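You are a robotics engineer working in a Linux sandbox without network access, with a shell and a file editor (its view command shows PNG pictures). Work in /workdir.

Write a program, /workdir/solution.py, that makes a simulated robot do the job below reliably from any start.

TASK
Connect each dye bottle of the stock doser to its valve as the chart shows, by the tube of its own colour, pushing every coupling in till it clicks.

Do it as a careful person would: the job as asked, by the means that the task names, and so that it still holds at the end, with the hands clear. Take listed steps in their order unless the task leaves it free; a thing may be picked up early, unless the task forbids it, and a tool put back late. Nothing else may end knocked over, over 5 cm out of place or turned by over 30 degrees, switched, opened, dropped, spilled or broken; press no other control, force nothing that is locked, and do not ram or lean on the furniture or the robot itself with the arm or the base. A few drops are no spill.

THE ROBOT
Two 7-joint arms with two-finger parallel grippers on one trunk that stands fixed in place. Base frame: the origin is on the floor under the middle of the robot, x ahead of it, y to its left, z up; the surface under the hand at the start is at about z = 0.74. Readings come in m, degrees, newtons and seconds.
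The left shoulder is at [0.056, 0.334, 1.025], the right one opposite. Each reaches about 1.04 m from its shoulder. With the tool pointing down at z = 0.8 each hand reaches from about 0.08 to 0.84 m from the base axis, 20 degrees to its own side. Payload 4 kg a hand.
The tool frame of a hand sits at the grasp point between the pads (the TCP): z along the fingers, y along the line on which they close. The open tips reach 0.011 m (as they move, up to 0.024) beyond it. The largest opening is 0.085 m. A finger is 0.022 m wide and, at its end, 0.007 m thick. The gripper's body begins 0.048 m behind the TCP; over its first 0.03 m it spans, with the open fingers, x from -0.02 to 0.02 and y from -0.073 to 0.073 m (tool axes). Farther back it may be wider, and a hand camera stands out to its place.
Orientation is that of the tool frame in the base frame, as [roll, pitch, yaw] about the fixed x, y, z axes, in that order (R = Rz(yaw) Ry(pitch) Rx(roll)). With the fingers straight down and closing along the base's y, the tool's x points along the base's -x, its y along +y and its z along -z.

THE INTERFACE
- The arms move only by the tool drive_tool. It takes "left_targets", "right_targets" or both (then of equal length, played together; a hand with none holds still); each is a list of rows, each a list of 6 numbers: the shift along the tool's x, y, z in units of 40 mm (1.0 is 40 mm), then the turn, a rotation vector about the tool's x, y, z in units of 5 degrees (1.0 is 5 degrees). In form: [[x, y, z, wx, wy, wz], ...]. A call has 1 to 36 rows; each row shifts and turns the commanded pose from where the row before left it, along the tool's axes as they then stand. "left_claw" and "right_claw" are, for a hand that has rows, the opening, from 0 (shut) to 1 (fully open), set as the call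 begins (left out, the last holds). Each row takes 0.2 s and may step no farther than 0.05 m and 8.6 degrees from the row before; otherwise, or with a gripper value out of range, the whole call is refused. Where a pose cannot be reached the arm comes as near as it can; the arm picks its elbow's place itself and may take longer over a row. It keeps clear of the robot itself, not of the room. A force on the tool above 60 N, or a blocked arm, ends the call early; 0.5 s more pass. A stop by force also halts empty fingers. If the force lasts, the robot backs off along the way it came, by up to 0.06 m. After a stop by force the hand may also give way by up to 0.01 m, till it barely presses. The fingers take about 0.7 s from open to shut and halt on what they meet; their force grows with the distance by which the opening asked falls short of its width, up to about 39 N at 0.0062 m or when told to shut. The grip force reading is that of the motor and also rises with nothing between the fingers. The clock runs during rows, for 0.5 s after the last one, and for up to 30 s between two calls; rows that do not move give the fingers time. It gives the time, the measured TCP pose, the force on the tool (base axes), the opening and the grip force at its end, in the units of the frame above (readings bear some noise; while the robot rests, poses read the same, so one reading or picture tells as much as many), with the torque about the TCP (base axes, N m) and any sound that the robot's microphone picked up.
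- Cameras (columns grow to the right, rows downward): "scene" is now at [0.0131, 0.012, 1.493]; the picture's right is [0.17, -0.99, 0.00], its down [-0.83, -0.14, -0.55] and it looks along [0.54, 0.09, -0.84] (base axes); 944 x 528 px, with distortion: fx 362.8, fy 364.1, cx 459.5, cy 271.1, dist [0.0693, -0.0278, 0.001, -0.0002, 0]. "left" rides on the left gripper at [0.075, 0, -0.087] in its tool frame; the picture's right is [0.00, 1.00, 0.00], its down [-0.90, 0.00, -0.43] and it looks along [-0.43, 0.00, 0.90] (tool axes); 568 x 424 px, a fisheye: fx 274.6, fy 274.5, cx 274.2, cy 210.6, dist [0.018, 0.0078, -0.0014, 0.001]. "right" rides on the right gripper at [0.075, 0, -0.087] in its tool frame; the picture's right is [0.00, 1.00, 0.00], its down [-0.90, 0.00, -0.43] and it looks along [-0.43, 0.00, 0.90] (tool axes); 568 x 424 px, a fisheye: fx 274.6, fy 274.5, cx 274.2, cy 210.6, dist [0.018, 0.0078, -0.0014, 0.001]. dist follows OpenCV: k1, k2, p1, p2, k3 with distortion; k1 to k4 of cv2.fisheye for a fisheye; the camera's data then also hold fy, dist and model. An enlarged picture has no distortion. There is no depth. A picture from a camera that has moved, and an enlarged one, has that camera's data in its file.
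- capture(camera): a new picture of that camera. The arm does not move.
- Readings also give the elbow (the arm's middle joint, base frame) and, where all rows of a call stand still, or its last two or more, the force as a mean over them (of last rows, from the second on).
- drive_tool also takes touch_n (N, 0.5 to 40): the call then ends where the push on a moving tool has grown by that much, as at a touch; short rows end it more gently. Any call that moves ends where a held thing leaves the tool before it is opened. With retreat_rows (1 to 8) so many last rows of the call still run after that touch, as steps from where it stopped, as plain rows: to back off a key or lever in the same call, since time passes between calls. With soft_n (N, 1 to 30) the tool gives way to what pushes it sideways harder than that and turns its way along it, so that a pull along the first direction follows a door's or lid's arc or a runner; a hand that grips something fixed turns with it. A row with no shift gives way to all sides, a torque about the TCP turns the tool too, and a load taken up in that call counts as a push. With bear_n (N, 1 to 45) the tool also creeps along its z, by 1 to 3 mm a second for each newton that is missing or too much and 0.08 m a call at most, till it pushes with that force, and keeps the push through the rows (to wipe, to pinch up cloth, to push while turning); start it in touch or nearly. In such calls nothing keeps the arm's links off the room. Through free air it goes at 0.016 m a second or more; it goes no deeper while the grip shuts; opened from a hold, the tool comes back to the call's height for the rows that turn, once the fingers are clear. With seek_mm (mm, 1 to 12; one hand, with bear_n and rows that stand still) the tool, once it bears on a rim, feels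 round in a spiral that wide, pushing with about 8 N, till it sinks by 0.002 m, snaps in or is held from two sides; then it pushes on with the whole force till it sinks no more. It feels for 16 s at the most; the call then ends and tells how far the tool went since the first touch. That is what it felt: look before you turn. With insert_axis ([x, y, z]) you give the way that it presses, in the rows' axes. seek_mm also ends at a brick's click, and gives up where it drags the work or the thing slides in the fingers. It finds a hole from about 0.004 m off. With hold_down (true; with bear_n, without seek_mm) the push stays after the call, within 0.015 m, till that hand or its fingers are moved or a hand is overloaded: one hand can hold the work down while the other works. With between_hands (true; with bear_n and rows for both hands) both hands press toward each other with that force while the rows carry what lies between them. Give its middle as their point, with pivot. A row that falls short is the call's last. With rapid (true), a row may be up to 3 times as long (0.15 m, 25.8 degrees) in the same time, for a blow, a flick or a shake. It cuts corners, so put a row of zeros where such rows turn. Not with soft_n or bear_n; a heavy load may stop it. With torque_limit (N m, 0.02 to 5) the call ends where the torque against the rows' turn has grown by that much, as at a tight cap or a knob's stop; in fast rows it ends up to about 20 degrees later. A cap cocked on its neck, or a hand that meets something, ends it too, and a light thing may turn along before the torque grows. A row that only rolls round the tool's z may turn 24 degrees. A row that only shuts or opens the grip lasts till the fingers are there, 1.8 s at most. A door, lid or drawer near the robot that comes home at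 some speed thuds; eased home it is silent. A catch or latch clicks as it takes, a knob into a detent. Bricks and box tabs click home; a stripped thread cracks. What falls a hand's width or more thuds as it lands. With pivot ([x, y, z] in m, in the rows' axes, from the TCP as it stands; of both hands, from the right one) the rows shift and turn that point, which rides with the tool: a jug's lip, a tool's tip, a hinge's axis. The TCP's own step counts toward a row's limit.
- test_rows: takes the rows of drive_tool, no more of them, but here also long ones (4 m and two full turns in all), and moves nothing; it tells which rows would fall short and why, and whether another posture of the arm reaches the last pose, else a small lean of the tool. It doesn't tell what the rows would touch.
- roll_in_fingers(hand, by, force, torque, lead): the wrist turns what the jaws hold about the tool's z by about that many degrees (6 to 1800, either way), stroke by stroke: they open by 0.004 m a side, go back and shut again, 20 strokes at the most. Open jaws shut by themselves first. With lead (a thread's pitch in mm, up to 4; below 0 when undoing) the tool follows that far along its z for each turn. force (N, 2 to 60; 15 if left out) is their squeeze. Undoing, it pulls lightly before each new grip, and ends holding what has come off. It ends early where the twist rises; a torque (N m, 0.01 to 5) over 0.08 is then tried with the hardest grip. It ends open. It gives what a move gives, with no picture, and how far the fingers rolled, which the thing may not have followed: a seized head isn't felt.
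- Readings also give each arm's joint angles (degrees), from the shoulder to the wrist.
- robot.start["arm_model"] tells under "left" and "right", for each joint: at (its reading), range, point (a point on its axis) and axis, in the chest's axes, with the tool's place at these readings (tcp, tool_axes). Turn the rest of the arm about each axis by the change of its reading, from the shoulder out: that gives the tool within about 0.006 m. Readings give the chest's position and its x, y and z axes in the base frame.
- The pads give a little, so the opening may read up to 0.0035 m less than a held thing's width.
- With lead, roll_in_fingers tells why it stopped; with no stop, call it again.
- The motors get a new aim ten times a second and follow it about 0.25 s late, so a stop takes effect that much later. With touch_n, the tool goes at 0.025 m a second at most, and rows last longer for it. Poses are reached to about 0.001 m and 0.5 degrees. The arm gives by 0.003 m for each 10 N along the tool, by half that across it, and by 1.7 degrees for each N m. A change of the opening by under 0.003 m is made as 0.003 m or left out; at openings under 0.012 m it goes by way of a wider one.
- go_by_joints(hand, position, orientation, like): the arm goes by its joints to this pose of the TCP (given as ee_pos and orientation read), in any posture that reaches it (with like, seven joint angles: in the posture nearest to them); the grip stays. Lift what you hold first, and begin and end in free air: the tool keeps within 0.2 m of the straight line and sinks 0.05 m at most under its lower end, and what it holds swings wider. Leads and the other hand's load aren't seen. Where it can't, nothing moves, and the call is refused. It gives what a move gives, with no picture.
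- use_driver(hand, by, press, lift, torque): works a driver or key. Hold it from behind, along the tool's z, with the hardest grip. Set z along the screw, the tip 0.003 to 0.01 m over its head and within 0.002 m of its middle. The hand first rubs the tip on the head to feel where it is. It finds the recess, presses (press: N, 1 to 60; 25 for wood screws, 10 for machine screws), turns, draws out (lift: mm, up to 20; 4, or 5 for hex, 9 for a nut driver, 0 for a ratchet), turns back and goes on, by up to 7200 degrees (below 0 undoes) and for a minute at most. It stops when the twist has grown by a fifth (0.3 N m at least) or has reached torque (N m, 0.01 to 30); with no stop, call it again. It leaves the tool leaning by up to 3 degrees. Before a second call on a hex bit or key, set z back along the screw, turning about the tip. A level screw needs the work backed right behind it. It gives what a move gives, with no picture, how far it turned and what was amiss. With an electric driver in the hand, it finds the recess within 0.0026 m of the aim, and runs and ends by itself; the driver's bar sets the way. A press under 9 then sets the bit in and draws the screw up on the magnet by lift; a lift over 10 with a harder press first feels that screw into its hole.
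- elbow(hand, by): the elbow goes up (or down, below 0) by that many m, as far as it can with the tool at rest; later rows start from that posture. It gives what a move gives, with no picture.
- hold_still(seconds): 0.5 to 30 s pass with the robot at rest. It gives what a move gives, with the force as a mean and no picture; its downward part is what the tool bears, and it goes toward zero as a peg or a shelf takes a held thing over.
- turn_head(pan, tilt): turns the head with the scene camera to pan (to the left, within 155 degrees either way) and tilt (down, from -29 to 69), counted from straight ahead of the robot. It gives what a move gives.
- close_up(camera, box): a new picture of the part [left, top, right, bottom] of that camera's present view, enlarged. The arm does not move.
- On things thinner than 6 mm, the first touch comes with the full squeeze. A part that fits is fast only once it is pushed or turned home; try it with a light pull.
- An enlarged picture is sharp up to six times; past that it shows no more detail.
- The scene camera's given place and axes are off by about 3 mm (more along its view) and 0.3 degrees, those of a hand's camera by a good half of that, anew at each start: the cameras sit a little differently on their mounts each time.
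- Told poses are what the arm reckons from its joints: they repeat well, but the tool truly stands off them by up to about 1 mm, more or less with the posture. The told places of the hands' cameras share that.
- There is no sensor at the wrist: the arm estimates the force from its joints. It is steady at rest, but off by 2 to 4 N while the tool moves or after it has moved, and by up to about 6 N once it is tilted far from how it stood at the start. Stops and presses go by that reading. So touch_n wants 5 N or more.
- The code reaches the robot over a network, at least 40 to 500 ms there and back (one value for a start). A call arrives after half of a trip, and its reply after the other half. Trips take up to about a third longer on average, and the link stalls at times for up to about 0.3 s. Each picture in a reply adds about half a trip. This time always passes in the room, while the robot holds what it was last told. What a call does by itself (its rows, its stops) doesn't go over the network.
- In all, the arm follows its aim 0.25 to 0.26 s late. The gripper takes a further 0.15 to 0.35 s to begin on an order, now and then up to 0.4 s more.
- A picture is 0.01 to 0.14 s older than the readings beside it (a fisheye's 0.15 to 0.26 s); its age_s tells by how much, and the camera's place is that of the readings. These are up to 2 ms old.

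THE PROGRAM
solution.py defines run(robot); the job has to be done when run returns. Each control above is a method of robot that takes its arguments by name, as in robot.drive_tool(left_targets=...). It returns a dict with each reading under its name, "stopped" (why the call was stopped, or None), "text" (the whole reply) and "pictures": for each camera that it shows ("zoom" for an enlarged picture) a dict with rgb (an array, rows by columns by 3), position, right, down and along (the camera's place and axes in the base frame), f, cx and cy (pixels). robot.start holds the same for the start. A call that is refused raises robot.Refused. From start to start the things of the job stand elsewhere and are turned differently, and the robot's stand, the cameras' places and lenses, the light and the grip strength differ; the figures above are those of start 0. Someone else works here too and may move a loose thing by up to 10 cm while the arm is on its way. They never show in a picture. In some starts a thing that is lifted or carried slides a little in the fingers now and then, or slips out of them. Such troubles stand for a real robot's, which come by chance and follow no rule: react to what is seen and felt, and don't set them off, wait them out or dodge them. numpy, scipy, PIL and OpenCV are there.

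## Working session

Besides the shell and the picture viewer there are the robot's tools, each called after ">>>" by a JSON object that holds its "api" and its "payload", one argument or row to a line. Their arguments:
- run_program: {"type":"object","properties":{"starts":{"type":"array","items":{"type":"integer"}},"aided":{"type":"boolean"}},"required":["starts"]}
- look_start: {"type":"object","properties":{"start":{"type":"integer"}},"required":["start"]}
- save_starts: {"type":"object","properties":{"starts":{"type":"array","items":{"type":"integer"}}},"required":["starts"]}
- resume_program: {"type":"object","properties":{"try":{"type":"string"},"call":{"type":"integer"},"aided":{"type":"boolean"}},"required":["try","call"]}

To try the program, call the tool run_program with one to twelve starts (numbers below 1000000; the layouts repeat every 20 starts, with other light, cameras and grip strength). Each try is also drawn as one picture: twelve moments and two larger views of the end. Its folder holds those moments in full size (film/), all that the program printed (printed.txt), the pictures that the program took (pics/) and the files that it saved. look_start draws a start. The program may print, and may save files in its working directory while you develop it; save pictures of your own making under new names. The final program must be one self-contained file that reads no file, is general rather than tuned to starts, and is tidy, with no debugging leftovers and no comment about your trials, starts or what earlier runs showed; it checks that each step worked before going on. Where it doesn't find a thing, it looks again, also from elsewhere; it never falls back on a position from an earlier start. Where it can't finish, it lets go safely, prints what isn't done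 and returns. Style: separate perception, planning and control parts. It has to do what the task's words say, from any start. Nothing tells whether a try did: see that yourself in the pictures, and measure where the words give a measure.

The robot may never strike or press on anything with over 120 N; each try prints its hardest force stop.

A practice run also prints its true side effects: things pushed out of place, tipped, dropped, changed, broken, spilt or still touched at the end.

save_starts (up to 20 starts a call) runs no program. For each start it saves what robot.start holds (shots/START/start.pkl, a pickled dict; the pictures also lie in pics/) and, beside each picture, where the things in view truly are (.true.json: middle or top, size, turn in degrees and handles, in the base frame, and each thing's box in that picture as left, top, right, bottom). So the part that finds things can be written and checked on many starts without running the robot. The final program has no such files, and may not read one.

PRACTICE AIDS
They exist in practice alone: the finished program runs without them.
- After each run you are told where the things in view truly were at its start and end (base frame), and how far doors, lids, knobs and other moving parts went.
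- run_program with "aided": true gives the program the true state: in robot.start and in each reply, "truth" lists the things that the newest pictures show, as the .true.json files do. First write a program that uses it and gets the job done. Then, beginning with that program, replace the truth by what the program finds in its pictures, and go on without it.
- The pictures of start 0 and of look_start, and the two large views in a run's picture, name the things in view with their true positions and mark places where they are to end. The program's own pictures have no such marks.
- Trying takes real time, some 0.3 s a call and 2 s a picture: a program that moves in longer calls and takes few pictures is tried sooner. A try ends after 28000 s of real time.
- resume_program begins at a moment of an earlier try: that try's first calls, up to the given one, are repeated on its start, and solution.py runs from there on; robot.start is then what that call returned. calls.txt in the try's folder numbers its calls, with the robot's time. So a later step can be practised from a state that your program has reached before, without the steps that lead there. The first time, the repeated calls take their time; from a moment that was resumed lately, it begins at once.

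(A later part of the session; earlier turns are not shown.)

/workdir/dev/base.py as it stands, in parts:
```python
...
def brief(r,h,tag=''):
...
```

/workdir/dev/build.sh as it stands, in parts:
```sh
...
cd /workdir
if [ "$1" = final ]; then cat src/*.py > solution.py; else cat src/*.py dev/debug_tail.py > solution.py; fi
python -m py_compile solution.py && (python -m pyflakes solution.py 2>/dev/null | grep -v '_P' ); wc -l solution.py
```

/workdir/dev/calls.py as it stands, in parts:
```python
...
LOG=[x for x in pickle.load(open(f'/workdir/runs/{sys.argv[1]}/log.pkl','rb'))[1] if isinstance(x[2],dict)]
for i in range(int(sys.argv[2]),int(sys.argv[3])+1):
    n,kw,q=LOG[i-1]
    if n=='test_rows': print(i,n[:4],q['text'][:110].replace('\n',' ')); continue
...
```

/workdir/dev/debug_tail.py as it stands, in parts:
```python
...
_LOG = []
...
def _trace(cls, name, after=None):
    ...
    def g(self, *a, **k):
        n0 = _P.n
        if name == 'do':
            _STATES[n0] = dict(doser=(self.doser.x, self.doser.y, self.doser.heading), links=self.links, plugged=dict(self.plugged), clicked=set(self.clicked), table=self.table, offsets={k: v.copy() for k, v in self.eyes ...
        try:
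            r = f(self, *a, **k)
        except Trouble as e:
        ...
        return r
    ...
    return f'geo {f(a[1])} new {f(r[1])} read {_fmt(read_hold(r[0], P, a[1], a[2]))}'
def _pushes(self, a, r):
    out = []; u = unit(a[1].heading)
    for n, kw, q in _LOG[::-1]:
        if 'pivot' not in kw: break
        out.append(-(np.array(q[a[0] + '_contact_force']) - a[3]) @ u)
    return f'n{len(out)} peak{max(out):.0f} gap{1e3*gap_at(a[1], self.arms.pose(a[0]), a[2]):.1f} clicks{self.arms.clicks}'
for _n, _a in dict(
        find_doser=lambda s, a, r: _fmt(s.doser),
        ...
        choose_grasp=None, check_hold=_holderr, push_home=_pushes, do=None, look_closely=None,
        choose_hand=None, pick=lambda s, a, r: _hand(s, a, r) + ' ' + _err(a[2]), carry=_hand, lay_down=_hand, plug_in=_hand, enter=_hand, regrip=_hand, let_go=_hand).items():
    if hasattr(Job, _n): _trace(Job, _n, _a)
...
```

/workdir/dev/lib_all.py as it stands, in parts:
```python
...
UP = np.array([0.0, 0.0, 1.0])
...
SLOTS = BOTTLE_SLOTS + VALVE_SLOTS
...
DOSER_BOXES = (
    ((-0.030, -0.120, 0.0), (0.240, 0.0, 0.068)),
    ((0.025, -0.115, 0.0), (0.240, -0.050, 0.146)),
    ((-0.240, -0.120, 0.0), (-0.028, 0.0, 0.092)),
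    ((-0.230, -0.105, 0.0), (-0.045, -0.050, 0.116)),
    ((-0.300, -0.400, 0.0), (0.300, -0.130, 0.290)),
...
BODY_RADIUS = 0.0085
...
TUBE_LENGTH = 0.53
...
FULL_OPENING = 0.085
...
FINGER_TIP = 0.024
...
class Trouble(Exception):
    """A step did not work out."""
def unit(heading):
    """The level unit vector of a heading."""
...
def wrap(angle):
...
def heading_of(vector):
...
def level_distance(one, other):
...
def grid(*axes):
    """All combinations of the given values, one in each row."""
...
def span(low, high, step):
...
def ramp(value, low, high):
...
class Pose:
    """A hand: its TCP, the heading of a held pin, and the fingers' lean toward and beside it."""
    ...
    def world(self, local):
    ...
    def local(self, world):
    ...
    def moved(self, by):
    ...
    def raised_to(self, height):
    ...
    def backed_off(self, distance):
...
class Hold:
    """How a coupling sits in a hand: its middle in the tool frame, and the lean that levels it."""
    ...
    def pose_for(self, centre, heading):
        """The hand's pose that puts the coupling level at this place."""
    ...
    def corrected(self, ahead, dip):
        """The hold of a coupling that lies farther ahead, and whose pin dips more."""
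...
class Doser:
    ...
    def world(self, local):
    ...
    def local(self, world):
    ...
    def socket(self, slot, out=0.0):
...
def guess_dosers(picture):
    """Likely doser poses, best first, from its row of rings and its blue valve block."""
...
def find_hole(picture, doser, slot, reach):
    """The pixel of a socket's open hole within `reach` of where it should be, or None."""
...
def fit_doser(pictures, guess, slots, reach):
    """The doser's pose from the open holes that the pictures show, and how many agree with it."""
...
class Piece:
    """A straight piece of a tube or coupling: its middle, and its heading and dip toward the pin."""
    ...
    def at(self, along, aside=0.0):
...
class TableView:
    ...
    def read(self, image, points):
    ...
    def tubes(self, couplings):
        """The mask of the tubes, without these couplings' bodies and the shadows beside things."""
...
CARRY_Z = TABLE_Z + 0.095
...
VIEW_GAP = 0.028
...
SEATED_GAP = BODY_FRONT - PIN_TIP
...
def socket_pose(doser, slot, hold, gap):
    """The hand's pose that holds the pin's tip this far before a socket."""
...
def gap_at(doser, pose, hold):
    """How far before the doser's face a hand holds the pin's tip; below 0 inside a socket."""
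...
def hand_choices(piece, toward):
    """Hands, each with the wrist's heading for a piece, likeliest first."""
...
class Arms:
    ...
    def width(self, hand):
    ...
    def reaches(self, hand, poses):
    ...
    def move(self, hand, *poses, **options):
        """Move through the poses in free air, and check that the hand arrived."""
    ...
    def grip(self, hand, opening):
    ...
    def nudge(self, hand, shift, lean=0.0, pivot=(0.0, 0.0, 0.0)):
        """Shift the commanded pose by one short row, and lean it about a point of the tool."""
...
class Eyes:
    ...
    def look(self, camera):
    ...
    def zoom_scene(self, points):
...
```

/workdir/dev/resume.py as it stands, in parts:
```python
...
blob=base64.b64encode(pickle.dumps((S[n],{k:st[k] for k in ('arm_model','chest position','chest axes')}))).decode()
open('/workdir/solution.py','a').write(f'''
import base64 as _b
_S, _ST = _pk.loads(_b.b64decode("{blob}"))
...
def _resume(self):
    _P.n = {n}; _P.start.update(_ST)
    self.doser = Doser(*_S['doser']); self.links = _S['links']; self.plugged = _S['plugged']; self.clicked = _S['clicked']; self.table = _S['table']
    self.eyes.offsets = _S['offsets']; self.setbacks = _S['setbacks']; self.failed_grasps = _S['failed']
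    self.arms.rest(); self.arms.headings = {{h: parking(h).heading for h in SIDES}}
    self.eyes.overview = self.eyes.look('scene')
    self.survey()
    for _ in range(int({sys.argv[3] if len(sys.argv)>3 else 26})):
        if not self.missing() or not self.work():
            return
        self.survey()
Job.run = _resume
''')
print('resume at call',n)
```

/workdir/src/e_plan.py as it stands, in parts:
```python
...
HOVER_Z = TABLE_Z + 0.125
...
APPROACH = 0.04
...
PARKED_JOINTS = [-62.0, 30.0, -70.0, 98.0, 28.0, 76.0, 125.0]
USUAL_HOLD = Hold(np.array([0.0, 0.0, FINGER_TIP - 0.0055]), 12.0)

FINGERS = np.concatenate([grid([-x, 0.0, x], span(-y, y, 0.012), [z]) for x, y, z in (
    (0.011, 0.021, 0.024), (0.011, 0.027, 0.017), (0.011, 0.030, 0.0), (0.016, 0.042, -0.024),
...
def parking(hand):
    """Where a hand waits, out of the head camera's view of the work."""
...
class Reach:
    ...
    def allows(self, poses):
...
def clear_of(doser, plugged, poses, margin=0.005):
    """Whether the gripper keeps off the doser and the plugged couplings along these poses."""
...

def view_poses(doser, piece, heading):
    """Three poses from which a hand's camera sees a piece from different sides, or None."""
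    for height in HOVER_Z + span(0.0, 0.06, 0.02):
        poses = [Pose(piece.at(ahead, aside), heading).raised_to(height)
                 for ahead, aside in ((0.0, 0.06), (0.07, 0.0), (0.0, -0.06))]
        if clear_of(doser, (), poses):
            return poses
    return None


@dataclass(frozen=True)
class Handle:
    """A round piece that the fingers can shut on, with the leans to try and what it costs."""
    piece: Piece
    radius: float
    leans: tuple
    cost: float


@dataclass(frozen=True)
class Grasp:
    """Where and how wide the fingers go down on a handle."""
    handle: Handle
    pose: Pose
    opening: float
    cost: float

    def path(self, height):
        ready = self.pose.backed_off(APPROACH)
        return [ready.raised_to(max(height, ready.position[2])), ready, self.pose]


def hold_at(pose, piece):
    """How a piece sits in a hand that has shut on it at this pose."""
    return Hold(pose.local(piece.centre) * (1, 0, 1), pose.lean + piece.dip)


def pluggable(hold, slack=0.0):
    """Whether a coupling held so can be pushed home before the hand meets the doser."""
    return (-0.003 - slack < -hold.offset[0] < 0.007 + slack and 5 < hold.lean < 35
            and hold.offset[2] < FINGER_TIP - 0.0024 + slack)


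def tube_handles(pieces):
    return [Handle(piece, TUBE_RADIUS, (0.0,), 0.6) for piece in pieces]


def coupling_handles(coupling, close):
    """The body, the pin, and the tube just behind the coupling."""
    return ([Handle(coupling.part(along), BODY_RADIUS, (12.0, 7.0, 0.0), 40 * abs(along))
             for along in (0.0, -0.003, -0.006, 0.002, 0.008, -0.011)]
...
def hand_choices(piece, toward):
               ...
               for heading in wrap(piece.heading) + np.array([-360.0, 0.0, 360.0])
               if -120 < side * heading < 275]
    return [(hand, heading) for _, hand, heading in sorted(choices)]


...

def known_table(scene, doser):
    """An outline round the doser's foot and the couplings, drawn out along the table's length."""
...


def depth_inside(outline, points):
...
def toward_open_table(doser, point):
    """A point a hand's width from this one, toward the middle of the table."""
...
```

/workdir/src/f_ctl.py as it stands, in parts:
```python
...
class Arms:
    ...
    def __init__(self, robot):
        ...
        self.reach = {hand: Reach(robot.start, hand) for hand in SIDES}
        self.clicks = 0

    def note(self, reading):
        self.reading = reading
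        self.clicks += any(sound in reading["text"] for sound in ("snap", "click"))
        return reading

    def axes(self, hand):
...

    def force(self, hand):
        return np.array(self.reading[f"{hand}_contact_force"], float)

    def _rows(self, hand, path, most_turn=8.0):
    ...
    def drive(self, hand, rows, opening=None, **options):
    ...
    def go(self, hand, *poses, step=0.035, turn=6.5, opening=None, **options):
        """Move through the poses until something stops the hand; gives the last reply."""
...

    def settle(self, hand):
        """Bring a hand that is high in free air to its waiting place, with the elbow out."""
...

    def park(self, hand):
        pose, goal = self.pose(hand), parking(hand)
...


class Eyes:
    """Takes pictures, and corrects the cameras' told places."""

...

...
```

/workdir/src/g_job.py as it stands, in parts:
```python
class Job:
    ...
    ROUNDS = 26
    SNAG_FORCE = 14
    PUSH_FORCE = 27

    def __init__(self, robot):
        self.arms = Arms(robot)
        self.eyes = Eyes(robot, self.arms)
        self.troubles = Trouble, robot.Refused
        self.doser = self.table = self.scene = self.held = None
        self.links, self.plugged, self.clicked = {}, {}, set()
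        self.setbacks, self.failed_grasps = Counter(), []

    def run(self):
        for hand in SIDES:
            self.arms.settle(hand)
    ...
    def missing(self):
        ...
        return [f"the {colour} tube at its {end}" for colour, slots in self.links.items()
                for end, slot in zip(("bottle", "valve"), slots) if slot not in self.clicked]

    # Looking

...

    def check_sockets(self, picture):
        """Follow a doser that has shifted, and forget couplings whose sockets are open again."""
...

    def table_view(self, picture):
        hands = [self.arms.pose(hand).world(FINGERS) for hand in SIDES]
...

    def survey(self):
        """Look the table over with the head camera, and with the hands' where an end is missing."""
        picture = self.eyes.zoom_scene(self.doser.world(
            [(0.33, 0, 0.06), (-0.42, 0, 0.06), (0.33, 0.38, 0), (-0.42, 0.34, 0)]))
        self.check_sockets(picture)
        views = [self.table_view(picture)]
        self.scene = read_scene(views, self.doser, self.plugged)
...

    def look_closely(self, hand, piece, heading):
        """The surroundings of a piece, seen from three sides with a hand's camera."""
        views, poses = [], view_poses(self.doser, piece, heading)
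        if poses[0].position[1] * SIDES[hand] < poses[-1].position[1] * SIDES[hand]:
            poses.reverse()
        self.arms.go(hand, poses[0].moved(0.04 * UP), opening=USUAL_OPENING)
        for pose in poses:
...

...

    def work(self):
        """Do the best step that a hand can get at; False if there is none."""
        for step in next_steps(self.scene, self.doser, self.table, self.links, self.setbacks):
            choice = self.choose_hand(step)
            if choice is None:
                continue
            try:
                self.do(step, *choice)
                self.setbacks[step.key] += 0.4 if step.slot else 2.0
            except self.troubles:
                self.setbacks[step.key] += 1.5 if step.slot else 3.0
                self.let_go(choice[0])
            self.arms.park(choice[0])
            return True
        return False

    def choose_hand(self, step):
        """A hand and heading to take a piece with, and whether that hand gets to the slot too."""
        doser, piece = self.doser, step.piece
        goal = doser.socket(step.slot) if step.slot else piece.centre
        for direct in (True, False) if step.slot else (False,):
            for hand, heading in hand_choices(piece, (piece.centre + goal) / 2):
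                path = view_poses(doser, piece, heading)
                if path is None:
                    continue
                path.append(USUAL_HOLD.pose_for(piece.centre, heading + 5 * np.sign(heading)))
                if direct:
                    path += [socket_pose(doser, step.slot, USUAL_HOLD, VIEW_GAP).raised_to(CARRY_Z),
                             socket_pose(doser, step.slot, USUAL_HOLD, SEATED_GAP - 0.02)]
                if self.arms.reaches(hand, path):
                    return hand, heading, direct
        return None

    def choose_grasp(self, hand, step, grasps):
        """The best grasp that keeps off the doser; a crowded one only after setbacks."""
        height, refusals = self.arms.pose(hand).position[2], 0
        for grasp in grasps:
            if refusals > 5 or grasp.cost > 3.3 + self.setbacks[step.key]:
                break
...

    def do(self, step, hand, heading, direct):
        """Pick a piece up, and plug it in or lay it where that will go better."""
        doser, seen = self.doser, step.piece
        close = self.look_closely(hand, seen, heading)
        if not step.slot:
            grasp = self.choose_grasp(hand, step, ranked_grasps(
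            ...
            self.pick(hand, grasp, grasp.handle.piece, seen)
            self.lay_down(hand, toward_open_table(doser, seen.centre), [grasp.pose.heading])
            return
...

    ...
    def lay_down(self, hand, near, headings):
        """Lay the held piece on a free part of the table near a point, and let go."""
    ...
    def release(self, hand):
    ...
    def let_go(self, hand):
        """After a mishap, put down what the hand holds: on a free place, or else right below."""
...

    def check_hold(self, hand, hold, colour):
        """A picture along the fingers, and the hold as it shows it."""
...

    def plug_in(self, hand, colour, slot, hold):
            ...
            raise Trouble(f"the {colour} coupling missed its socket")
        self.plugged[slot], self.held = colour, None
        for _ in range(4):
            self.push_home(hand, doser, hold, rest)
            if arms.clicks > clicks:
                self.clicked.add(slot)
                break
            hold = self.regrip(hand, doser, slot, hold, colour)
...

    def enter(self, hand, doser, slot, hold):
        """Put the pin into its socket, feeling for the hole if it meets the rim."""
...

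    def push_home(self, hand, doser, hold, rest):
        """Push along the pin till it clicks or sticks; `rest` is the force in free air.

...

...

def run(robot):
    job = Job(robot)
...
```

```bash
cd /workdir; cp -r src /tmp/src_018; python - <<'EOF'
import re
p='src/e_plan.py'; s=open(p).read()
def rep(a,b):
    global s
    assert s.count(a)==1,(s.count(a),a)
    s=s.replace(a,b)

rep('''USUAL_HOLD = Hold(np.array([0.0, 0.0, FINGER_TIP - 0.0055]), 12.0)
''','''USUAL_HOLD = Hold(np.array([0.0, 0.0, FINGER_TIP - 0.0055]), 12.0)
REAR_HOLD = USUAL_HOLD.corrected(0.004, 0.0)
''')
rep('''def view_poses(doser, piece, heading):
    """Three poses from which a hand's camera sees a piece from different sides, or None."""
    for height in HOVER_Z + span(0.0, 0.06, 0.02):
        poses = [Pose(piece.at(ahead, aside), heading).raised_to(height)
                 for ahead, aside in ((0.0, 0.06), (0.07, 0.0), (0.0, -0.06))]
        if clear_of(doser, (), poses):
            return poses
    return None
''','''def view_poses(doser, reach, piece, heading):
    """Sets of three poses from which a hand's camera sees a piece from different sides."""
    for back, lean in ((0.0, 0.0), (0.025, 8.0), (0.05, 15.0)):
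        for height in HOVER_Z + span(0.0, 0.06, 0.02):
            poses = [Pose(piece.at(ahead - back, aside), heading, lean).raised_to(height)
                     for ahead, aside in ((0.0, 0.06), (0.07, 0.0), (0.0, -0.06))]
            if reach.allows(poses) and clear_of(doser, (), poses):
                yield poses
                break


def holding_poses(doser, plugged, slot):
    """Poses in which the other hand's shut fingers stand on the doser, well beside a socket."""
    side = np.sign(slot)
    for apart, lean in grid((0.17, 0.19, 0.21, 0.23), (15.0, 25.0)):
        place = slot - side * apart
        top = next(high[2] for low, high in DOSER_BOXES if low[0] <= place <= high[0])
        pose = Pose(doser.world((place, -0.02, top)), doser.heading, lean, side * lean)
        if clear_of(doser, plugged, [pose.backed_off(FINGER_TIP + 0.02)]):
            yield pose.backed_off(FINGER_TIP)


def opening_pose(doser, pose):
    """Where a hand that draws back from a pose first has room to open wide."""
    poses = pose.backed_off(0.015), pose.backed_off(APPROACH)
    return next((lifted for lifted in poses if clear_of(
        doser, (), [lifted.moved(aside * pose.axes[:, 1]) for aside in (-0.035, 0.035)], 0.0)),
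        poses[-1].raised_to(max(poses[-1].position[2], HOVER_Z)))
''')
rep('''    return (-0.003 - slack < -hold.offset[0] < 0.007 + slack and 5 < hold.lean < 35
''','''    return (-0.003 - slack < -hold.offset[0] < 0.007 + slack and 5 - 1500 * slack < hold.lean < 35
''')
rep('if -120 < side * heading < 275]','if -120 < side * heading < 310]')
a=s.index('@dataclass(frozen=True)\nclass Step:'); b=s.index('def known_table')
s=s[:a]+'''@dataclass(frozen=True)
class Step:
    """A coupling to plug into a slot, or, with no slot, a piece of tube to draw toward a goal."""
    piece: Piece
    goal: np.ndarray
    key: tuple
    slot: float = None


def open_piece(scene, doser, table, end, along):
    """The piece of an end's tube, about so far from it, that the fingers can get at; or None."""
    trace = scene.traces[end]
    if len(trace) < 9:
        return None
    points, ways = trace[2:-2], trace[:-4] - trace[4:]
    lengths = 0.005 * np.arange(2, len(trace) - 2)
    others = [other for other in scene.traces if other.colour != end.colour]
    near = np.concatenate([np.ones((1, 3))] + [scene.traces[other] for other in others]
                          + [other.at(span(-0.02, 0.04, 0.005)) for other in scene.traces])
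    room = level_distance(points[:, None], near).min(1)
    costs = (np.abs(lengths - along) + 0.15 * ramp(room, 0.022, 0.008)
             + ramp(doser.local(points)[:, 1], 0.08, 0.04)
             + ramp(depth_inside(table, points), -0.01, -0.05))
    best = np.argmin(costs)
    return Piece(end.colour, points[best], heading_of(ways[best]))


def tube_step(doser, piece, goal, key):
    """A step that takes a piece of tube with the hand's camera on the robot's side."""
    heading = doser.heading + wrap(2 * (piece.heading - doser.heading)) / 2
    return Step(replace(piece, heading=heading), goal, key)


def next_steps(scene, doser, table, links, setbacks):
    """What can be done next, best first; a step falls behind by its setbacks so far.

    Short links come first, so that later tubes pass round them.  Each tube goes to the nearer
    socket first, so that its long move drags no loose end into the other tubes.  An end that
    can't be taken is drawn into the open by its tube, and so is one that isn't seen.
    """
    steps = []
    for turn, colour in enumerate(sorted(links, key=lambda key: links[key][0] - links[key][1])):
        free = [slot for slot in links[colour] if slot not in scene.plugged]
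        loose = sorted((end for end in scene.loose if end.colour == colour),
                       key=lambda end: doser.local(end.centre)[1])
        for index, end in enumerate(loose):
            key = colour, len(free), index
            slot = min(free, key=lambda slot: level_distance(doser.socket(slot), end.centre))
            steps.append((4 * turn + index, Step(end, doser.socket(slot), (*key, "plug"), slot)))
            if piece := open_piece(scene, doser, table, end, 0.04):
                goal = toward_open_table(doser, piece.centre)
                steps.append((4 * turn + index + 2.6, tube_step(doser, piece, goal, (*key, "draw"))))
        ends = scene.ends(colour)
        if len(ends) == 1 and (piece := open_piece(scene, doser, table, ends[0], TUBE_LENGTH)):
            steps.append((4 * turn + 2, tube_step(doser, piece, piece.at(0.25), (colour, "find"))))
    return [step for _, step in sorted(steps, key=lambda item: item[0] + setbacks[item[1].key])]


'''+s[b:]
open(p,'w').write(s)

p='src/f_ctl.py'; s=open(p).read()
a=s.index('    def park(self, hand):'); b=s.index('class Eyes')
s=s[:a]+'''    def park(self, hand, **options):
        """Lift a hand and take it to its waiting place; False if something stops it."""
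        pose, goal = self.pose(hand), parking(hand)
        raised = pose.raised_to(max(pose.position[2], HOVER_Z))
        back = unit(heading_of(goal.position - raised.position))
        if self.go(hand, raised, raised.moved(0.04 * back + 0.06 * UP), goal, **options)["stopped"]:
            return False
        if (np.abs(np.subtract(self.reading[f"{hand}_joint angles"], PARKED_JOINTS)).max() > 60
                or level_distance(self.pose(hand).position, goal.position) > 0.02):
            self.settle(hand)
        return True


'''+s[b:]
rep('''    def settle(self, hand):''','''    def bear_down(self, hand, force):
        """Press down on what the hand touches, and keep pressing while the other hand works."""
        self.drive(hand, [[0.0] * 6] * 6, bear_n=force, hold_down=True,
                   insert_axis=(-UP @ self.axes(hand)).tolist())

    def settle(self, hand):''')
open(p,'w').write(s)
EOF
sed -n '/^def toward_open_table/,/^def /p' src/e_plan.py
```

```text
def toward_open_table(doser, point):
    """A point a hand's width from this one, toward the middle of the table."""
    return point + 0.1 * unit(heading_of(doser.world((0.0, 0.19, 0.0)) - point))


def resting_places(piece, scene, doser, table, near, headings):
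```

```bash
cd /workdir; python - <<'EOF'
p='src/g_job.py'; s=open(p).read()
def rep(a,b):
    global s
    assert s.count(a)==1,(s.count(a),a)
    s=s.replace(a,b)
def block(a,b,new):
    global s
    i=s.index(a); j=s.index(b,i); s=s[:i]+new+s[j:]

rep('''    PUSH_FORCE = 27
''','''    PUSH_FORCE = 27
    HARD_PUSH_FORCE = 35
    HOLDING_FORCE = 25
''')
rep('''        self.links, self.plugged, self.clicked = {}, {}, set()
''','''        self.links, self.plugged, self.unseated = {}, {}, {}
''')
rep('''                for end, slot in zip(("bottle", "valve"), slots) if slot not in self.clicked]
''','''                for end, slot in zip(("bottle", "valve"), slots)
                if slot not in self.plugged or slot in self.unseated]
''')
block('    def check_sockets','    def table_view','''    def table_picture(self):
        return self.eyes.zoom_scene(self.doser.world(
            [(0.33, 0, 0.06), (-0.42, 0, 0.06), (0.33, 0.38, 0), (-0.42, 0.34, 0)]))

    def follow_doser(self):
        """A picture of the table, by which a doser that has shifted is placed anew."""
        picture, free = self.table_picture(), [slot for slot in SLOTS if slot not in self.plugged]
        doser, count = fit_doser([picture], self.doser, free, 0.018)
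        if count < 2 < len(free):
            for guess in guess_dosers(self.eyes.look("scene"))[:1]:
                if level_distance(guess.socket(0.0), self.doser.socket(0.0)) > 0.012:
                    self.doser, picture = guess, None
        if picture is None:
            picture = self.table_picture()
            doser, count = fit_doser([picture], self.doser, free, 0.018)
        if (count and count >= min(len(free), 2)
                and max(level_distance(doser.socket(slot), self.doser.socket(slot))
                        for slot in free) > 0.004):
            self.doser = doser
        return picture

''')
rep('''        picture = self.eyes.zoom_scene(self.doser.world(
            [(0.33, 0, 0.06), (-0.42, 0, 0.06), (0.33, 0.38, 0), (-0.42, 0.34, 0)]))
        self.check_sockets(picture)
''','''        picture = self.follow_doser()
        for slot in list(self.plugged):
            if find_hole(picture, self.doser, slot, 0.003) is not None:
                del self.plugged[slot]
                self.unseated.pop(slot, None)
''')
block('    def look_closely','        if poses[0].position[1]','''    def look_closely(self, hand, piece, poses):
        """The surroundings of a piece, seen from three sides with a hand's camera."""
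        views = []
''')
rep('            poses.reverse()\n','            poses = poses[::-1]\n')
block('    def work(self):','    def choose_grasp','''    def work(self):
        """Do the best step that a hand can get at; False if there is none."""
        for slot in self.unseated:
            if self.setbacks[slot] < 3:
                self.setbacks[slot] += 1
                self.press_home(slot)
                return True
        for step in next_steps(self.scene, self.doser, self.table, self.links, self.setbacks):
            choice = self.choose_hand(step)
            if choice is None:
                continue
            try:
                self.do(step, *choice)
                self.setbacks[step.key] += 0.4 if step.slot else 2.0
            except self.troubles:
                self.setbacks[step.key] += 1.5 if step.slot else 3.0
                self.let_go(choice[0])
            self.withdraw(choice[0])
            return True
        return False

    def choose_hand(self, step):
        """A hand and the poses to look at a piece from, and whether it gets to the slot too."""
        doser, piece = self.doser, step.piece
        for direct in (True, False) if step.slot else (False,):
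            for hand, heading in hand_choices(piece, (piece.centre + step.goal) / 2):
                path = [USUAL_HOLD.pose_for(piece.centre, heading + 5 * np.sign(heading))]
                if direct:
                    path += [socket_pose(doser, step.slot, USUAL_HOLD, VIEW_GAP).raised_to(CARRY_Z),
                             socket_pose(doser, step.slot, USUAL_HOLD, SEATED_GAP - 0.02)]
                for poses in view_poses(doser, self.arms.reach[hand], piece, heading):
                    if self.arms.reaches(hand, poses + path):
                        return hand, poses, direct
        return None

''')
rep('grasp.cost > 3.3 + self.setbacks[step.key]:','grasp.cost > 3.3 + min(self.setbacks[step.key], 4):')
rep('''    def do(self, step, hand, heading, direct):
        """Pick a piece up, and plug it in or lay it where that will go better."""
        doser, seen = self.doser, step.piece
        close = self.look_closely(hand, seen, heading)
''','''    def do(self, step, hand, poses, direct):
        """Pick a piece up, and plug it in or lay it where that will go better."""
        doser, seen, heading = self.doser, step.piece, poses[0].heading
        close = self.look_closely(hand, seen, poses)
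''')
rep('self.lay_down(hand, toward_open_table(doser, seen.centre), [grasp.pose.heading])','self.lay_down(hand, step.goal, [grasp.pose.heading])')
rep('''    def check_hold(self''','''    def withdraw(self, hand):
        """Take the empty hand away, opening it wide; if a tube hangs on it, go back and turn."""
        arms = self.arms
        low = opening_pose(self.doser, arms.pose(hand))
        high = low.raised_to(max(low.position[2], HOVER_Z))
        arms.go(hand, low, touch_n=self.SNAG_FORCE)
        for turn in (-50, 50, -100, 0):
            if arms.park(hand, opening=FULL_OPENING, touch_n=self.SNAG_FORCE):
                return
            arms.go(hand, high, low, touch_n=2 * self.SNAG_FORCE)
            arms.go(hand, replace(high, heading=high.heading + turn), touch_n=self.SNAG_FORCE)
        raise Trouble(f"a tube hangs on the {hand} hand")

    def check_hold(self''')
block('        self.plugged[slot], self.held = colour, None','    def enter(','''        self.plugged[slot], self.held = colour, None
        self.push_home(hand, slot, hold, rest, clicks, self.PUSH_FORCE,
                       gap_at(doser, arms.pose(hand), hold) - SEATED_GAP + 0.008)
        self.release(hand)

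''')
block('    def push_home','def run(robot)','''    def push_home(self, hand, slot, hold, rest, clicks, most_force, most_travel):
        """Push along the pin till it clicks, or else note where it stands unseated.

        `rest` and `clicks` are the force and the count from before the pin met the socket.  The
        hand gives way to sideways forces, and leans against the wrist's give, so as not to jam.
        """
        arms, start = self.arms, self.arms.pose(hand)
        ahead, force, push, lean = unit(start.heading), np.zeros(3), 0.0, 0.0
        self.unseated[slot] = Piece(self.plugged[slot], start.world(hold.offset), start.heading)
        for _ in range(30):
            turn = 0.05 * push - lean
            reply = arms.nudge(hand, 0.002 * ahead + 0.0002 * (force - (force @ ahead) * ahead),
                               turn, hold.offset)
            force, lean = arms.force(hand) - rest, lean + turn
            push = max(-force @ ahead, 0.0)
            if (arms.clicks > clicks or reply["stopped"] or push > most_force
                    or (arms.pose(hand).position - start.position) @ ahead > most_travel):
                break
        arms.nudge(hand, -0.0004 * push * ahead, -lean, hold.offset)
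        end = arms.pose(hand)
        self.unseated[slot] = Piece(self.plugged[slot], end.world(hold.offset), end.heading)
        if arms.clicks > clicks:
            del self.unseated[slot]

    def hold_doser(self, hand, slot):
        """Keep the doser from sliding, if the hand gets to a place for that."""
        arms = self.arms
        for pose in holding_poses(self.doser, self.plugged, slot):
            ready = pose.backed_off(0.02)
            path = [ready.backed_off(0.1), ready]
            if arms.reaches(hand, path):
                arms.move(hand, path[0], opening=0.0)
                arms.move(hand, ready, touch_n=self.SNAG_FORCE)
                if arms.go(hand, ready.moved(-0.025 * UP), step=0.003, touch_n=7)["stopped"]:
                    arms.bear_down(hand, self.HOLDING_FORCE)
                return

    def press_home(self, slot):
        """Take a new hold of an unseated coupling, and push while the other hand holds the doser."""
        arms, coupling = self.arms, self.unseated[slot]
        hand, helper = ("left", "right") if slot > 0 else ("right", "left")
        pose = REAR_HOLD.pose_for(coupling.centre, coupling.heading)
        try:
            arms.move(hand, pose.backed_off(0.12), opening=2 * BODY_RADIUS + 0.012)
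            arms.move(hand, pose.backed_off(0.025), touch_n=self.SNAG_FORCE)
            rest, clicks = arms.force(hand), arms.clicks
            arms.move(hand, pose, step=0.003, touch_n=10)
            self.hold_doser(helper, slot)
            arms.grip(hand, 0.0)
            if abs(arms.width(hand) - 2 * BODY_RADIUS) < 0.003:
                self.push_home(hand, slot, REAR_HOLD, rest, clicks, self.HARD_PUSH_FORCE, 0.026)
        except self.troubles:
            self.setbacks[slot] += 0.5
        self.release(hand)
        arms.go(helper, arms.pose(helper).backed_off(0.1))
        arms.park(helper)
        self.withdraw(hand)


''')
open(p,'w').write(s)
EOF
sed -n '/def plug_in/,/def enter/p' src/g_job.py
```

```text
    def plug_in(self, hand, colour, slot, hold):
        """Carry the held coupling to its socket, push it home and let go."""
        arms = self.arms
        self.carry(hand, socket_pose(self.doser, slot, hold, VIEW_GAP))
        picture, hold = self.check_hold(hand, hold, colour)
        self.held = self.held[0], hold, self.held[2]
        if not pluggable(hold, 0.003):
            raise Trouble(f"the {colour} coupling slid in the fingers")
        doser, _ = fit_doser([picture], self.doser, [slot], 0.008)
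        arms.move(hand, socket_pose(doser, slot, hold, AIM_GAP), step=0.009)
        rest, clicks = arms.force(hand), arms.clicks
        if not self.enter(hand, doser, slot, hold):
            arms.go(hand, socket_pose(doser, slot, hold, VIEW_GAP), step=0.003)
            raise Trouble(f"the {colour} coupling missed its socket")
        self.plugged[slot], self.held = colour, None
        self.push_home(hand, slot, hold, rest, clicks, self.PUSH_FORCE,
                       gap_at(doser, arms.pose(hand), hold) - SEATED_GAP + 0.008)
        self.release(hand)

    def enter(self, hand, doser, slot, hold):
```

```bash
cd /workdir; python - <<'EOF'
p='src/g_job.py'; s=open(p).read()
def rep(a,b):
    global s
    assert s.count(a)==1,(s.count(a),a)
    s=s.replace(a,b)
def block(a,b,new):
    global s
    i=s.index(a); j=s.index(b,i); s=s[:i]+new+s[j:]
block('    def table_picture','    def table_view','''    def table_picture(self, doser):
        return self.eyes.zoom_scene(doser.world(
            [(0.33, 0, 0.06), (-0.42, 0, 0.06), (0.33, 0.38, 0), (-0.42, 0.34, 0)]))

    def doser_guesses(self):
        yield self.doser
        yield from guess_dosers(self.eyes.look("scene"))[:2]

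    def follow_doser(self):
        """A picture of the table, by whose open sockets a doser that has shifted is placed anew."""
        free = [slot for slot in SLOTS if slot not in self.plugged]
        for guess in self.doser_guesses():
            picture = self.table_picture(guess)
            doser, count = fit_doser([picture], guess, free, 0.018)
            if count >= min(len(free), 2):
                if any(level_distance(doser.socket(slot), self.doser.socket(slot)) > 0.004
                       for slot in free):
                    self.doser = doser
                return picture
        return self.table_picture(self.doser)

''')
rep('''        rest, clicks = arms.force(hand), arms.clicks
        if not self.enter''','''        arms.tare(hand)
        if not self.enter''')
rep('''        self.plugged[slot], self.held = colour, None
        self.push_home(hand, slot, hold, rest, clicks, self.PUSH_FORCE,
                       gap_at(doser, arms.pose(hand), hold) - SEATED_GAP + 0.008)
        self.release(hand)
''','''        self.held = None
        self.push_home(hand, slot, hold, self.PUSH_FORCE,
                       gap_at(doser, arms.pose(hand), hold) - SEATED_GAP + 0.008)
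        self.plugged[slot] = colour
        self.release(hand)
''')
block('    def push_home','    def hold_doser','''    def push_home(self, hand, slot, hold, most_force, most_travel):
        """Push along the pin till it clicks, or else note where the coupling stands unseated.

        The hand gives way to sideways forces, and leans against the wrist's give, so that the
        pin doesn't jam.
        """
        arms, ahead = self.arms, unit(self.doser.heading)
        start, force, push, lean = arms.pose(hand).position, np.zeros(3), 0.0, 0.0
        for _ in range(30):
            turn = 0.05 * push - lean
            reply = arms.nudge(hand, 0.002 * ahead + 0.0002 * (force - (force @ ahead) * ahead),
                               turn, hold.offset)
            force, lean = arms.load(hand), lean + turn
            push = max(-force @ ahead, 0.0)
            if (arms.clicked or reply["stopped"] or push > most_force
                    or (arms.pose(hand).position - start) @ ahead > most_travel):
                break
        arms.nudge(hand, -0.0004 * push * ahead, -lean, hold.offset)
        if arms.clicked:
            self.unseated.pop(slot, None)
        else:
            self.unseated[slot] = arms.pose(hand).world(hold.offset)

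''')
rep('''        arms, coupling = self.arms, self.unseated[slot]
        hand, helper = ("left", "right") if slot > 0 else ("right", "left")
        pose = REAR_HOLD.pose_for(coupling.centre, coupling.heading)
''','''        arms, pose = self.arms, REAR_HOLD.pose_for(self.unseated[slot], self.doser.heading)
        hand, helper = ("left", "right") if slot > 0 else ("right", "left")
''')
rep('''            rest, clicks = arms.force(hand), arms.clicks
''','''            arms.tare(hand)
''')
rep('REAR_HOLD, rest, clicks, self','REAR_HOLD, self')
open(p,'w').write(s)

p='src/f_ctl.py'; s=open(p).read()
rep('''        self.clicks = 0
''','''        self.free_force, self.clicked = np.zeros(3), False
''')
rep('self.clicks += any(','self.clicked |= any(')
rep('''    def force(self, hand):
        return np.array(self.reading[f"{hand}_contact_force"], float)
''','''    def tare(self, hand):
        """Count the hand's load, and listen for a click, from here on."""
        self.free_force, self.clicked = np.array(self.reading[f"{hand}_contact_force"]), False

    def load(self, hand):
        return self.reading[f"{hand}_contact_force"] - self.free_force
''')
open(p,'w').write(s)

p='dev/debug_tail.py'; s=open(p).read()
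rep("clicked=set(self.clicked)","unseated=dict(self.unseated)")
rep("if name == 'do':","if name in ('do', 'press_home'):")
block('def _pushes','for _n, _a in dict(','''def _pushes(self, a, r):
    out = []; u = unit(self.doser.heading)
    for n, kw, q in _LOG[::-1]:
        if 'pivot' not in kw: break
        out.append(-(np.array(q[a[0] + '_contact_force']) - self.arms.free_force) @ u)
    return f'n{len(out)} peak{max(out):.0f} gap{1e3*gap_at(self.doser, self.arms.pose(a[0]), a[2]):.1f} {"click" if self.arms.clicked else "NOCLICK"}'
''')
rep("regrip=_hand,","withdraw=_hand, hold_doser=_hand, press_home=None,")
open(p,'w').write(s)
p='dev/resume.py'; s=open(p).read()
rep("self.clicked = _S['clicked']","self.unseated = _S.get('unseated', {{}})")
open(p,'w').write(s)
EOF
dev/build.sh; cat dev/brief.py; awk 'length>100' src/*.py
```

```text
1813 solution.py
# usage: brief.py RUNGLOB ; one short line for each start
import sys,glob,re
for d in sorted(glob.glob(f'/workdir/runs/{sys.argv[1]}'),key=lambda d:(d.split('_')[0],int(d.split('start')[1]))):
    out=[]
    try: lines=open(d+'/notes.txt').read().split('\n')
    except Exception: print(d,'no notes'); continue
    n=0;t='';told=None
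    for l in lines:
        m=re.search(r'survey\[\].*plugged \[(.*?)\] (.*)',l)
        if m:
            n+=1; p=len(m[1].split(',')) if m[1] else 0; k=m[2].count('(')
            if p+k!=8: out.append(f'<s{n}: {p}+{k}>')
        m=re.search(r'^#\d+-(\d+).*choose_hand\[<(\w+) (\w+)\(.*? (\S+)>\] -> (.*)',l)
        if m:
            c=m[5].strip(' []').split(); told=None
            sl={'0.21':'B','0.158':'B','0.106':'B','0.054':'B','None':''}.get(m[4],'V')
            out.append(f'| {n}#{m[1]} {m[2] if m[2]!="plug" else ""}{m[3][:3]}{sl} '+('NONE' if c[0]=='None' else c[0][0]+('' if c[2]=='True' or not sl else '(via)')))
        m=re.search(r'choose_grasp.*-> G\(r(.*?),.*c(.*?)\)',l)
        if m and (m[1]!='8.5' or float(m[2])>1): out.append({'8.5':'body','3.0':'pin','2.5':'tube'}[m[1]]+m[2][:3])
        m=re.search(r' (\w+)\[.*TROUBLE (.*?) (P\(|$)',l+' ')
        if m and m[2]!=told: told=m[2]; out.append('!'+re.sub(r'the |coupling |fingers ','',m[2])[:32].strip())
        m=re.search(r'push_home.* peak(\S+) gap(\S+)',l)
        if m: out.append(f'p{m[1]}')
        if 'regrip[' in l: out.append('REGRIP')
        if 'first touch' in l: out.append('SEEK')
        if 'thud' in l: out.append('THUD')
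        if re.search(r' lay_down\[.*-> None',l): out.append('laid')
        m=re.search(r' t(\d+)\.\d',l)
        if m: t=m[1]
        if 'doser truth' in l and n: out.append('DOSER'+l.split('truth')[1].replace(' ',''))
    print('==',d.split('/')[-1],f't={t}',' '.join(out)); print('   ',open(d+'/printed.txt').read().strip().split('\n')[-1][:200])
                                                                      np.float32(square)), (80, 190))
    """A straight piece of a tube or coupling: its middle, and its heading and dip toward the pin."""
    return not any(((local > np.subtract(low, margin)) & (local < np.add(high, margin))).all(1).any()
    choices = [(abs(heading) + 150 * (hand != ("left" if toward[1] > 0 else "right")), hand, heading)
                steps.append((4 * turn + index + 2.6, tube_step(doser, piece, goal, (*key, "draw"))))
        return self._picture(camera, self.robot.close_up(camera=camera, box=box)["pictures"]["zoom"])
        """Take a new hold of an unseated coupling, and push while the other hand holds the doser."""
```

```bash
cd /workdir; python - <<'EOF'
p='dev/brief.py'; s=open(p).read()
def rep(a,b):
    global s
    assert s.count(a)==1,(s.count(a),a)
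    s=s.replace(a,b)
rep("""c[0][0]+('' if c[2]=='True' or not sl else '(via)')))""","""c[0][0]+'%.0f'%float(c[1].split(',')[3])+('' if c[1].endswith(',0.0)') else '~')+('' if c[-1]=='True' or not sl else '(via)')))""")
rep("""if m: out.append(f'p{m[1]}')""","""if m: out.append(f'p{m[1]}'+('NOCLICK' if 'NOCLICK' in l else ''))
        m=re.search(r'^#(\\d+)-.* hold_doser',l)
        if m: out.append(f'| #{m[1]} HOLD')
        m=re.search(r'^#(\\d+)-(\\d+) withdraw',l)
        if m and int(m[2])-int(m[1])>6: out.append('HOOK%d'%(int(m[2])-int(m[1])))""")
rep("""if 'doser truth' in l and n: out.append('DOSER'+l.split('truth')[1].replace(' ',''))""","""if 'doser truth' in l:
            c,y=eval(l.split('truth')[1]); d0=d0 or (c,y); d1=(c,y); dl=dl or c
            if max(abs(a-b) for a,b in zip(c,dl))>0.0045: dl=c; out.append('DOSER%.0f'%(1e3*((c[0]-d0[0][0])**2+(c[1]-d0[0][1])**2)**.5))""")
rep("n=0;t='';told=None","n=0;t='';told=None;d0=dl=None")
open(p,'w').write(s)
EOF
python dev/resume.py 018_start10 200 2
python - <<'EOF'
p='/workdir/solution.py'; s=open(p).read()
s=s.replace("_P.n = 200;","_P.n = 244;").replace("""    self.eyes.overview = self.eyes.look('scene')
""","""    self.eyes.overview = self.eyes.look('scene')
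    self.arms.headings['right'] = -7.0
    self.plugged[-0.2095] = 'blue'; self.unseated[-0.2095] = self.arms.pose('right').world(np.array([-0.0011, 0, 0.021]))
    self.release('right'); self.withdraw('right')
    _b0 = self.arms.bear_down
    def _bd(h, f):
        _b0(h, f); print(self.arms.reading['text']); self.eyes.zoom_scene(self.doser.world([(0.3, 0, 0.3), (-0.35, 0, 0.3), (0.3, 0.2, 0), (-0.35, 0.2, 0)]))
    self.arms.bear_down = _bd
""")
open(p,'w').write(s)
EOF
```

```text
resume at call 200
```

>>> {"api": "resume_program", "payload": {
  "try": "018_start10",
  "call": 244,
  "aided": true
}}

```text
start 10: the program ran to its end; ended at 566 s after 88 calls; force stops 0; side effects: none; picture: runs/019_start10/film.png
truly, at the start (base frame, m): red dosing tube middle [0.276, -0.033, 0.743]; red coupling middle [0.258, 0.123, 0.748], turned -2.0 degrees; red coupling middle [0.276, 0.125, 0.748], turned 9.0 degrees; yellow dosing tube middle [0.263, -0.046, 0.743]; yellow coupling middle [0.306, -0.199, 0.748], turned -9.0 degrees; yellow coupling middle [0.272, -0.205, 0.748], turned -93.0 degrees; blue dosing tube middle [0.404, -0.036, 0.75]; blue coupling middle [0.373, 0.118, 0.748], turned -164.0 degrees; blue coupling middle [0.413, 0.121, 0.75], turned -177.0 degrees; black dosing tube middle [0.362, -0.043, 0.745]; black coupling middle [0.489, -0.142, 0.748], turned 154.0 degrees; black coupling middle [0.433, -0.188, 0.748], turned 174.0 degrees; stock doser middle [0.62, -0.121, 0.812], turned -98.0 degrees
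truly, at the end (base frame, m): red dosing tube middle [0.424, -0.136, 0.767]; red coupling middle [0.547, -0.14, 0.755], turned 151.0 degrees; red coupling middle [0.35, 0.022, 0.749], turned 11.0 degrees; yellow dosing tube middle [0.477, -0.084, 0.771]; yellow coupling middle [0.56, -0.182, 0.773], turned -66.0 degrees; yellow coupling middle [0.582, 0.04, 0.773], turned 85.0 degrees; blue dosing tube middle [0.452, -0.162, 0.772]; blue coupling middle [0.576, -0.012, 0.773], turned 85.0 degrees; blue coupling middle [0.547, -0.325, 0.773], turned -97.0 degrees; black dosing tube middle [0.443, -0.162, 0.776]; black coupling middle [0.556, -0.23, 0.773], turned 77.0 degrees; black coupling middle [0.572, -0.063, 0.773], turned 14.0 degrees
Not done: the red tube at its bottle, the red tube at its valve.
```

```bash
cd /workdir; head -60 runs/019_start10/printed.txt | cut -c1-250; cut -c1-260 runs/019_start10/notes.txt | head -40; ls runs/019_start10/pics | head -30
```

```text
Not done: the red tube at its bottle, the red tube at its valve.
  #245 doser truth ([0.63, -0.123, 0.812], -96.0)
#248-250 withdraw[right] -> None P(0.4005,-0.4800,1.0201,-45.0,-0.0) w0.0851 g0.0 F[0.5, 1.4, -0.2] t391.5
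#250-259 survey[] -> None plugged [-0.2095, -0.1135, -0.0655, 0.054, 0.158] red(0.357,0.004,0.7485,95,0,s1.48)L104 blue(0.383,0.034,0.7485,96,0,s1.44)L77
#262-267 hold_doser[left -0.2095] -> None P(0.5752,-0.1455,0.8525,-5.2,15.1) w0.0 g29.3 F[-1.6, 0.5, 9.0] t433.6
  #275 doser truth ([0.63, -0.123, 0.812], -95.0)
  #276 t=442.1 None ['heard: snap']
#268-277 push_home[right -0.2095 H(-3.9,19.3,12.0) 35 0.026] -> None n9 peak21 gap-29.9 click
#280-282 withdraw[right] -> None P(0.3982,-0.4797,1.0186,-45.1,-0.0) w0.0851 g0.1 F[-1.8, 1.5, -2.0] t466.6
#259-282 press_home[-0.2095] -> None 
#282-291 survey[] -> None plugged [-0.2095, -0.1135, -0.0655, 0.054, 0.158] red(0.357,0.001,0.7485,96,0,s1.47)L104 blue(0.384,0.032,0.7485,96,0,s1.43)L75
#291-292 choose_hand[<plug blue(0.384,0.032,0.7485,96,0,s1.43) 0.106>] -> [left [P(0.3244,0.0254,0.8650,96.2,0.0) P(0.3764,0.1016,0.8650,96.2,0.0) P(0.4437,0.0385,0.8650,96.2,0.0)] True] 
#292-302 look_closely[left blue(0.384,0.032,0.7485,96,0,s1.43) [P(0.3244,0.0254,0.8650,96.2,0.0) P(0.3764,0.1016,0.8650,96.2,0.0) P(0.4437,0.0385,0.8650,96.2,0.0)]] -> close 
#302-303 choose_grasp[left <plug blue(0.384,0.032,0.7485,96,0,s1.43) 0.106> 344xG(r8.5,d5.5,l12,r0,o26,c0.34)] -> G(r8.5,d5.5,l12,r0,o26,c0.34) 
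#303-307 pick[left G(r8.5,d5.5,l12,r0,o26,c0.34) blue(0.386,0.035,0.7485,97,0,s1.51) blue(0.384,0.032,0.7485,96,0,s1.43)] -> H(1.9,17.9,12.0) P(0.3873,0.0333,0.7664,96.4,12.0) w0.0168 g36.6 F[1.0, 0.0, 2.9] t507.2 err(1.5,1.2,0.5,tilt90,dip0)
#307-309 carry[left P(0.5054,-0.0045,0.7909,-5.3,12.0)] -> None P(0.5056,-0.0044,0.7905,-5.3,12.2) w0.0168 g36.7 F[1.6, 0.2, 4.0] t518.1
#309-311 check_hold[left H(1.9,17.9,12.0) blue] -> [pic H(0.8,18.1,11.0)] geo err(2.0,0.6,-0.2,tilt90,dip-0) new err(3.2,0.6,-0.0,tilt90,dip-1) read [0.0024 -2 0.3999]
#312-313 enter[left D(0.5743,-0.1173,-5.29) 0.106 H(0.8,18.1,11.0)] -> True P(0.5444,-0.0082,0.7913,-5.3,11.3) w0.0168 g36.7 F[-1.3, 1.6, 2.3] t523.5
  #327 doser truth ([0.63, -0.123, 0.812], -96.0)
  #327 t=536.0 None ['heard: snap']
#313-328 push_home[left 0.106 H(0.8,18.1,11.0) 27 0.02853] -> None n15 peak24 gap-33.6 click
#307-329 plug_in[left blue 0.106 H(1.9,17.9,12.0)] -> None P(0.5659,-0.0098,0.7917,-5.6,10.8) w0.0271 g0.1 F[0.6, 1.6, 3.5] t539.0
#292-329 do[<plug blue(0.384,0.032,0.7485,96,0,s1.43) 0.106> left [P(0.3244,0.0254,0.8650,96.2,0.0) P(0.3764,0.1016,0.8650,96.2,0.0) P(0.4437,0.0385,0.8650,96.2,0.0)] True] -> None 
#329-331 withdraw[left] -> None P(0.3995,0.4799,1.0183,45.0,-0.2) w0.0848 g0.0 F[2.3, 0.5, 3.6] t565.3
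#331-332 survey[] -> None plugged [-0.2095, -0.1135, -0.0655, 0.054, 0.106, 0.158] red(0.352,0.009,0.7485,100,0,s1.46)L104 red(0.549,-0.138,0.7485,-72,0,s0.92)L103
cpu 8
284_scene.json
284_scene.png
288_zoom.json
288_zoom.png
292_left.json
292_left.png
296_right.json
296_right.png
324_zoom.json
324_zoom.png
327_left.json
327_left.png
331_right.json
331_right.png
338_left.json
338_left.png
341_left.json
341_left.png
344_left.json
344_left.png
354_zoom.json
354_zoom.png
376_zoom.json
376_zoom.png
```

```bash
cd /workdir; sed -i 's/^for i in range(int(sys.argv\[2\]),int(sys.argv\[3\])+1):/off=int(sys.argv[4]) if len(sys.argv)>4 else 0\nfor i in range(int(sys.argv[2]),int(sys.argv[3])+1):/; s/LOG\[i-1\]/LOG[i-1-off]/' dev/calls.py; python dev/calls.py 019_start10 247 282 244 | cut -c1-220;  python dev/sheet.py 2 700 019.10:survey:r1,2,3; python - <<'EOF'
import cv2
a=cv2.imread('/workdir/runs/019_start10/film.png'); print(a.shape)
EOF
ls runs/019_start10/film
```

```text
248 dr r 2 {'claw': 0.32} [0.5219, -0.3218, 0.7939] [-180, 5, 173] [0, 2, 1] 0.0264 
249 dr r 2 {'n': 14} [0.5217, -0.3174, 0.8386] [-180, 6, 173] [0, 2, 0] 0.0264 
250 dr r 10 {'n': 14, 'claw': 1.0} [0.4005, -0.48, 1.0201] [-180, 0, 135] [0, 1, 0] 0.0851 
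252 dr l 12 {'claw': 0.35} [0.4273, 0.078, 0.9701] [180, 0, 175] [-1, 1, 1] 0.0304 
255 dr l 15  [0.3996, 0.4807, 1.0186] [-180, 0, -135] [0, 1, 2] 0.0304 
256 dr r 9 {'claw': 0.35} [0.401, -0.2015, 0.9704] [180, 0, 174] [2, -1, 1] 0.0304 
259 dr r 11  [0.4016, -0.479, 1.0219] [-180, 0, 135] [0, 0, 0] 0.0304 
260 dr r 7 {'claw': 0.34} [0.4928, -0.3208, 0.9082] [-180, 12, 174] [1, 3, -1] 0.0304 
261 dr r 3 {'n': 14} [0.5112, -0.32, 0.8157] [180, 12, 175] [1, 2, 1] 0.0304 
262 dr r 9 {'n': 10} [0.5174, -0.3218, 0.7912] [180, 12, 175] [0, 2, 3] 0.0304 
263 test every row is in reach
264 dr l 18 {'claw': 0.0} [0.5532, -0.1187, 0.9637] [-165, 14, 179] [-1, 3, 3] 0.0 
265 dr l 1 {'claw': 0.0} [0.5522, -0.1197, 0.9668] [-164, 14, 179] [-1, 3, 2] 0.0 
266 dr l 3 {'n': 14} [0.5746, -0.1465, 0.8725] [-164, 14, 179] [0, 2, 3] 0.0 
267 dr l 9 {'n': 7} [0.5752, -0.1455, 0.8525] [-164, 15, 179] [-2, 0, 9] 0.0 
268 dr r 2 {'claw': 0.0} [0.517, -0.3219, 0.7913] [-180, 12, 175] [-1, 2, 2] 0.0168 
269 dr r 1  [0.5171, -0.3219, 0.7914] [-180, 12, 175] [-5, 2, 3] 0.0168 
270 dr r 1  [0.5171, -0.3219, 0.7915] [-180, 12, 175] [-8, 2, 4] 0.0168 
271 dr r 1  [0.517, -0.322, 0.7917] [-180, 12, 175] [-11, 2, 3] 0.0168 
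272 dr r 1  [0.5174, -0.3224, 0.7915] [180, 12, 175] [-15, 3, 4] 0.0168 
273 dr r 1  [0.518, -0.3225, 0.7916] [180, 12, 175] [-17, 3, 2] 0.0168 
274 dr r 1  [0.5183, -0.3225, 0.7916] [180, 12, 175] [-20, 4, 2] 0.0168 
275 dr r 1  [0.5256, -0.3235, 0.7915] [180, 12, 175] [-11, 2, -2] 0.0168 
276 dr r 1  [0.5279, -0.3237, 0.7913] [180, 12, 175] [-11, 3, -1] 0.0168 heard: snap
277 dr r 1  [0.5279, -0.3237, 0.7913] [180, 12, 175] [-3, 4, -4] 0.0168 
278 dr r 2 {'claw': 0.32} [0.5279, -0.3236, 0.7915] [180, 12, 175] [-2, 1, 1] 0.0271 
279 dr l 3  [0.552, -0.1177, 0.9424] [-164, 14, 179] [0, 2, 1] 0.0 
280 dr l 21  [0.4023, 0.4805, 1.0219] [180, 0, -135] [0, 2, 3] 0.0 
281 dr r 1 {'n': 14} [0.525, -0.3239, 0.8081] [180, 12, 175] [-2, 1, 1] 0.0271 
282 dr r 12 {'n': 14, 'claw': 1.0} [0.3982, -0.4797, 1.0186] [180, 0, 135] [-2, 2, -2] 0.0851 
(1000, 1280, 3)
00_0s.png
01_26s.png
02_56s.png
03_77s.png
04_100s.png
05_136s.png
06_178s.png
07_226s.png
08_305s.png
09_375s.png
10_467s.png
11_566s.png
```

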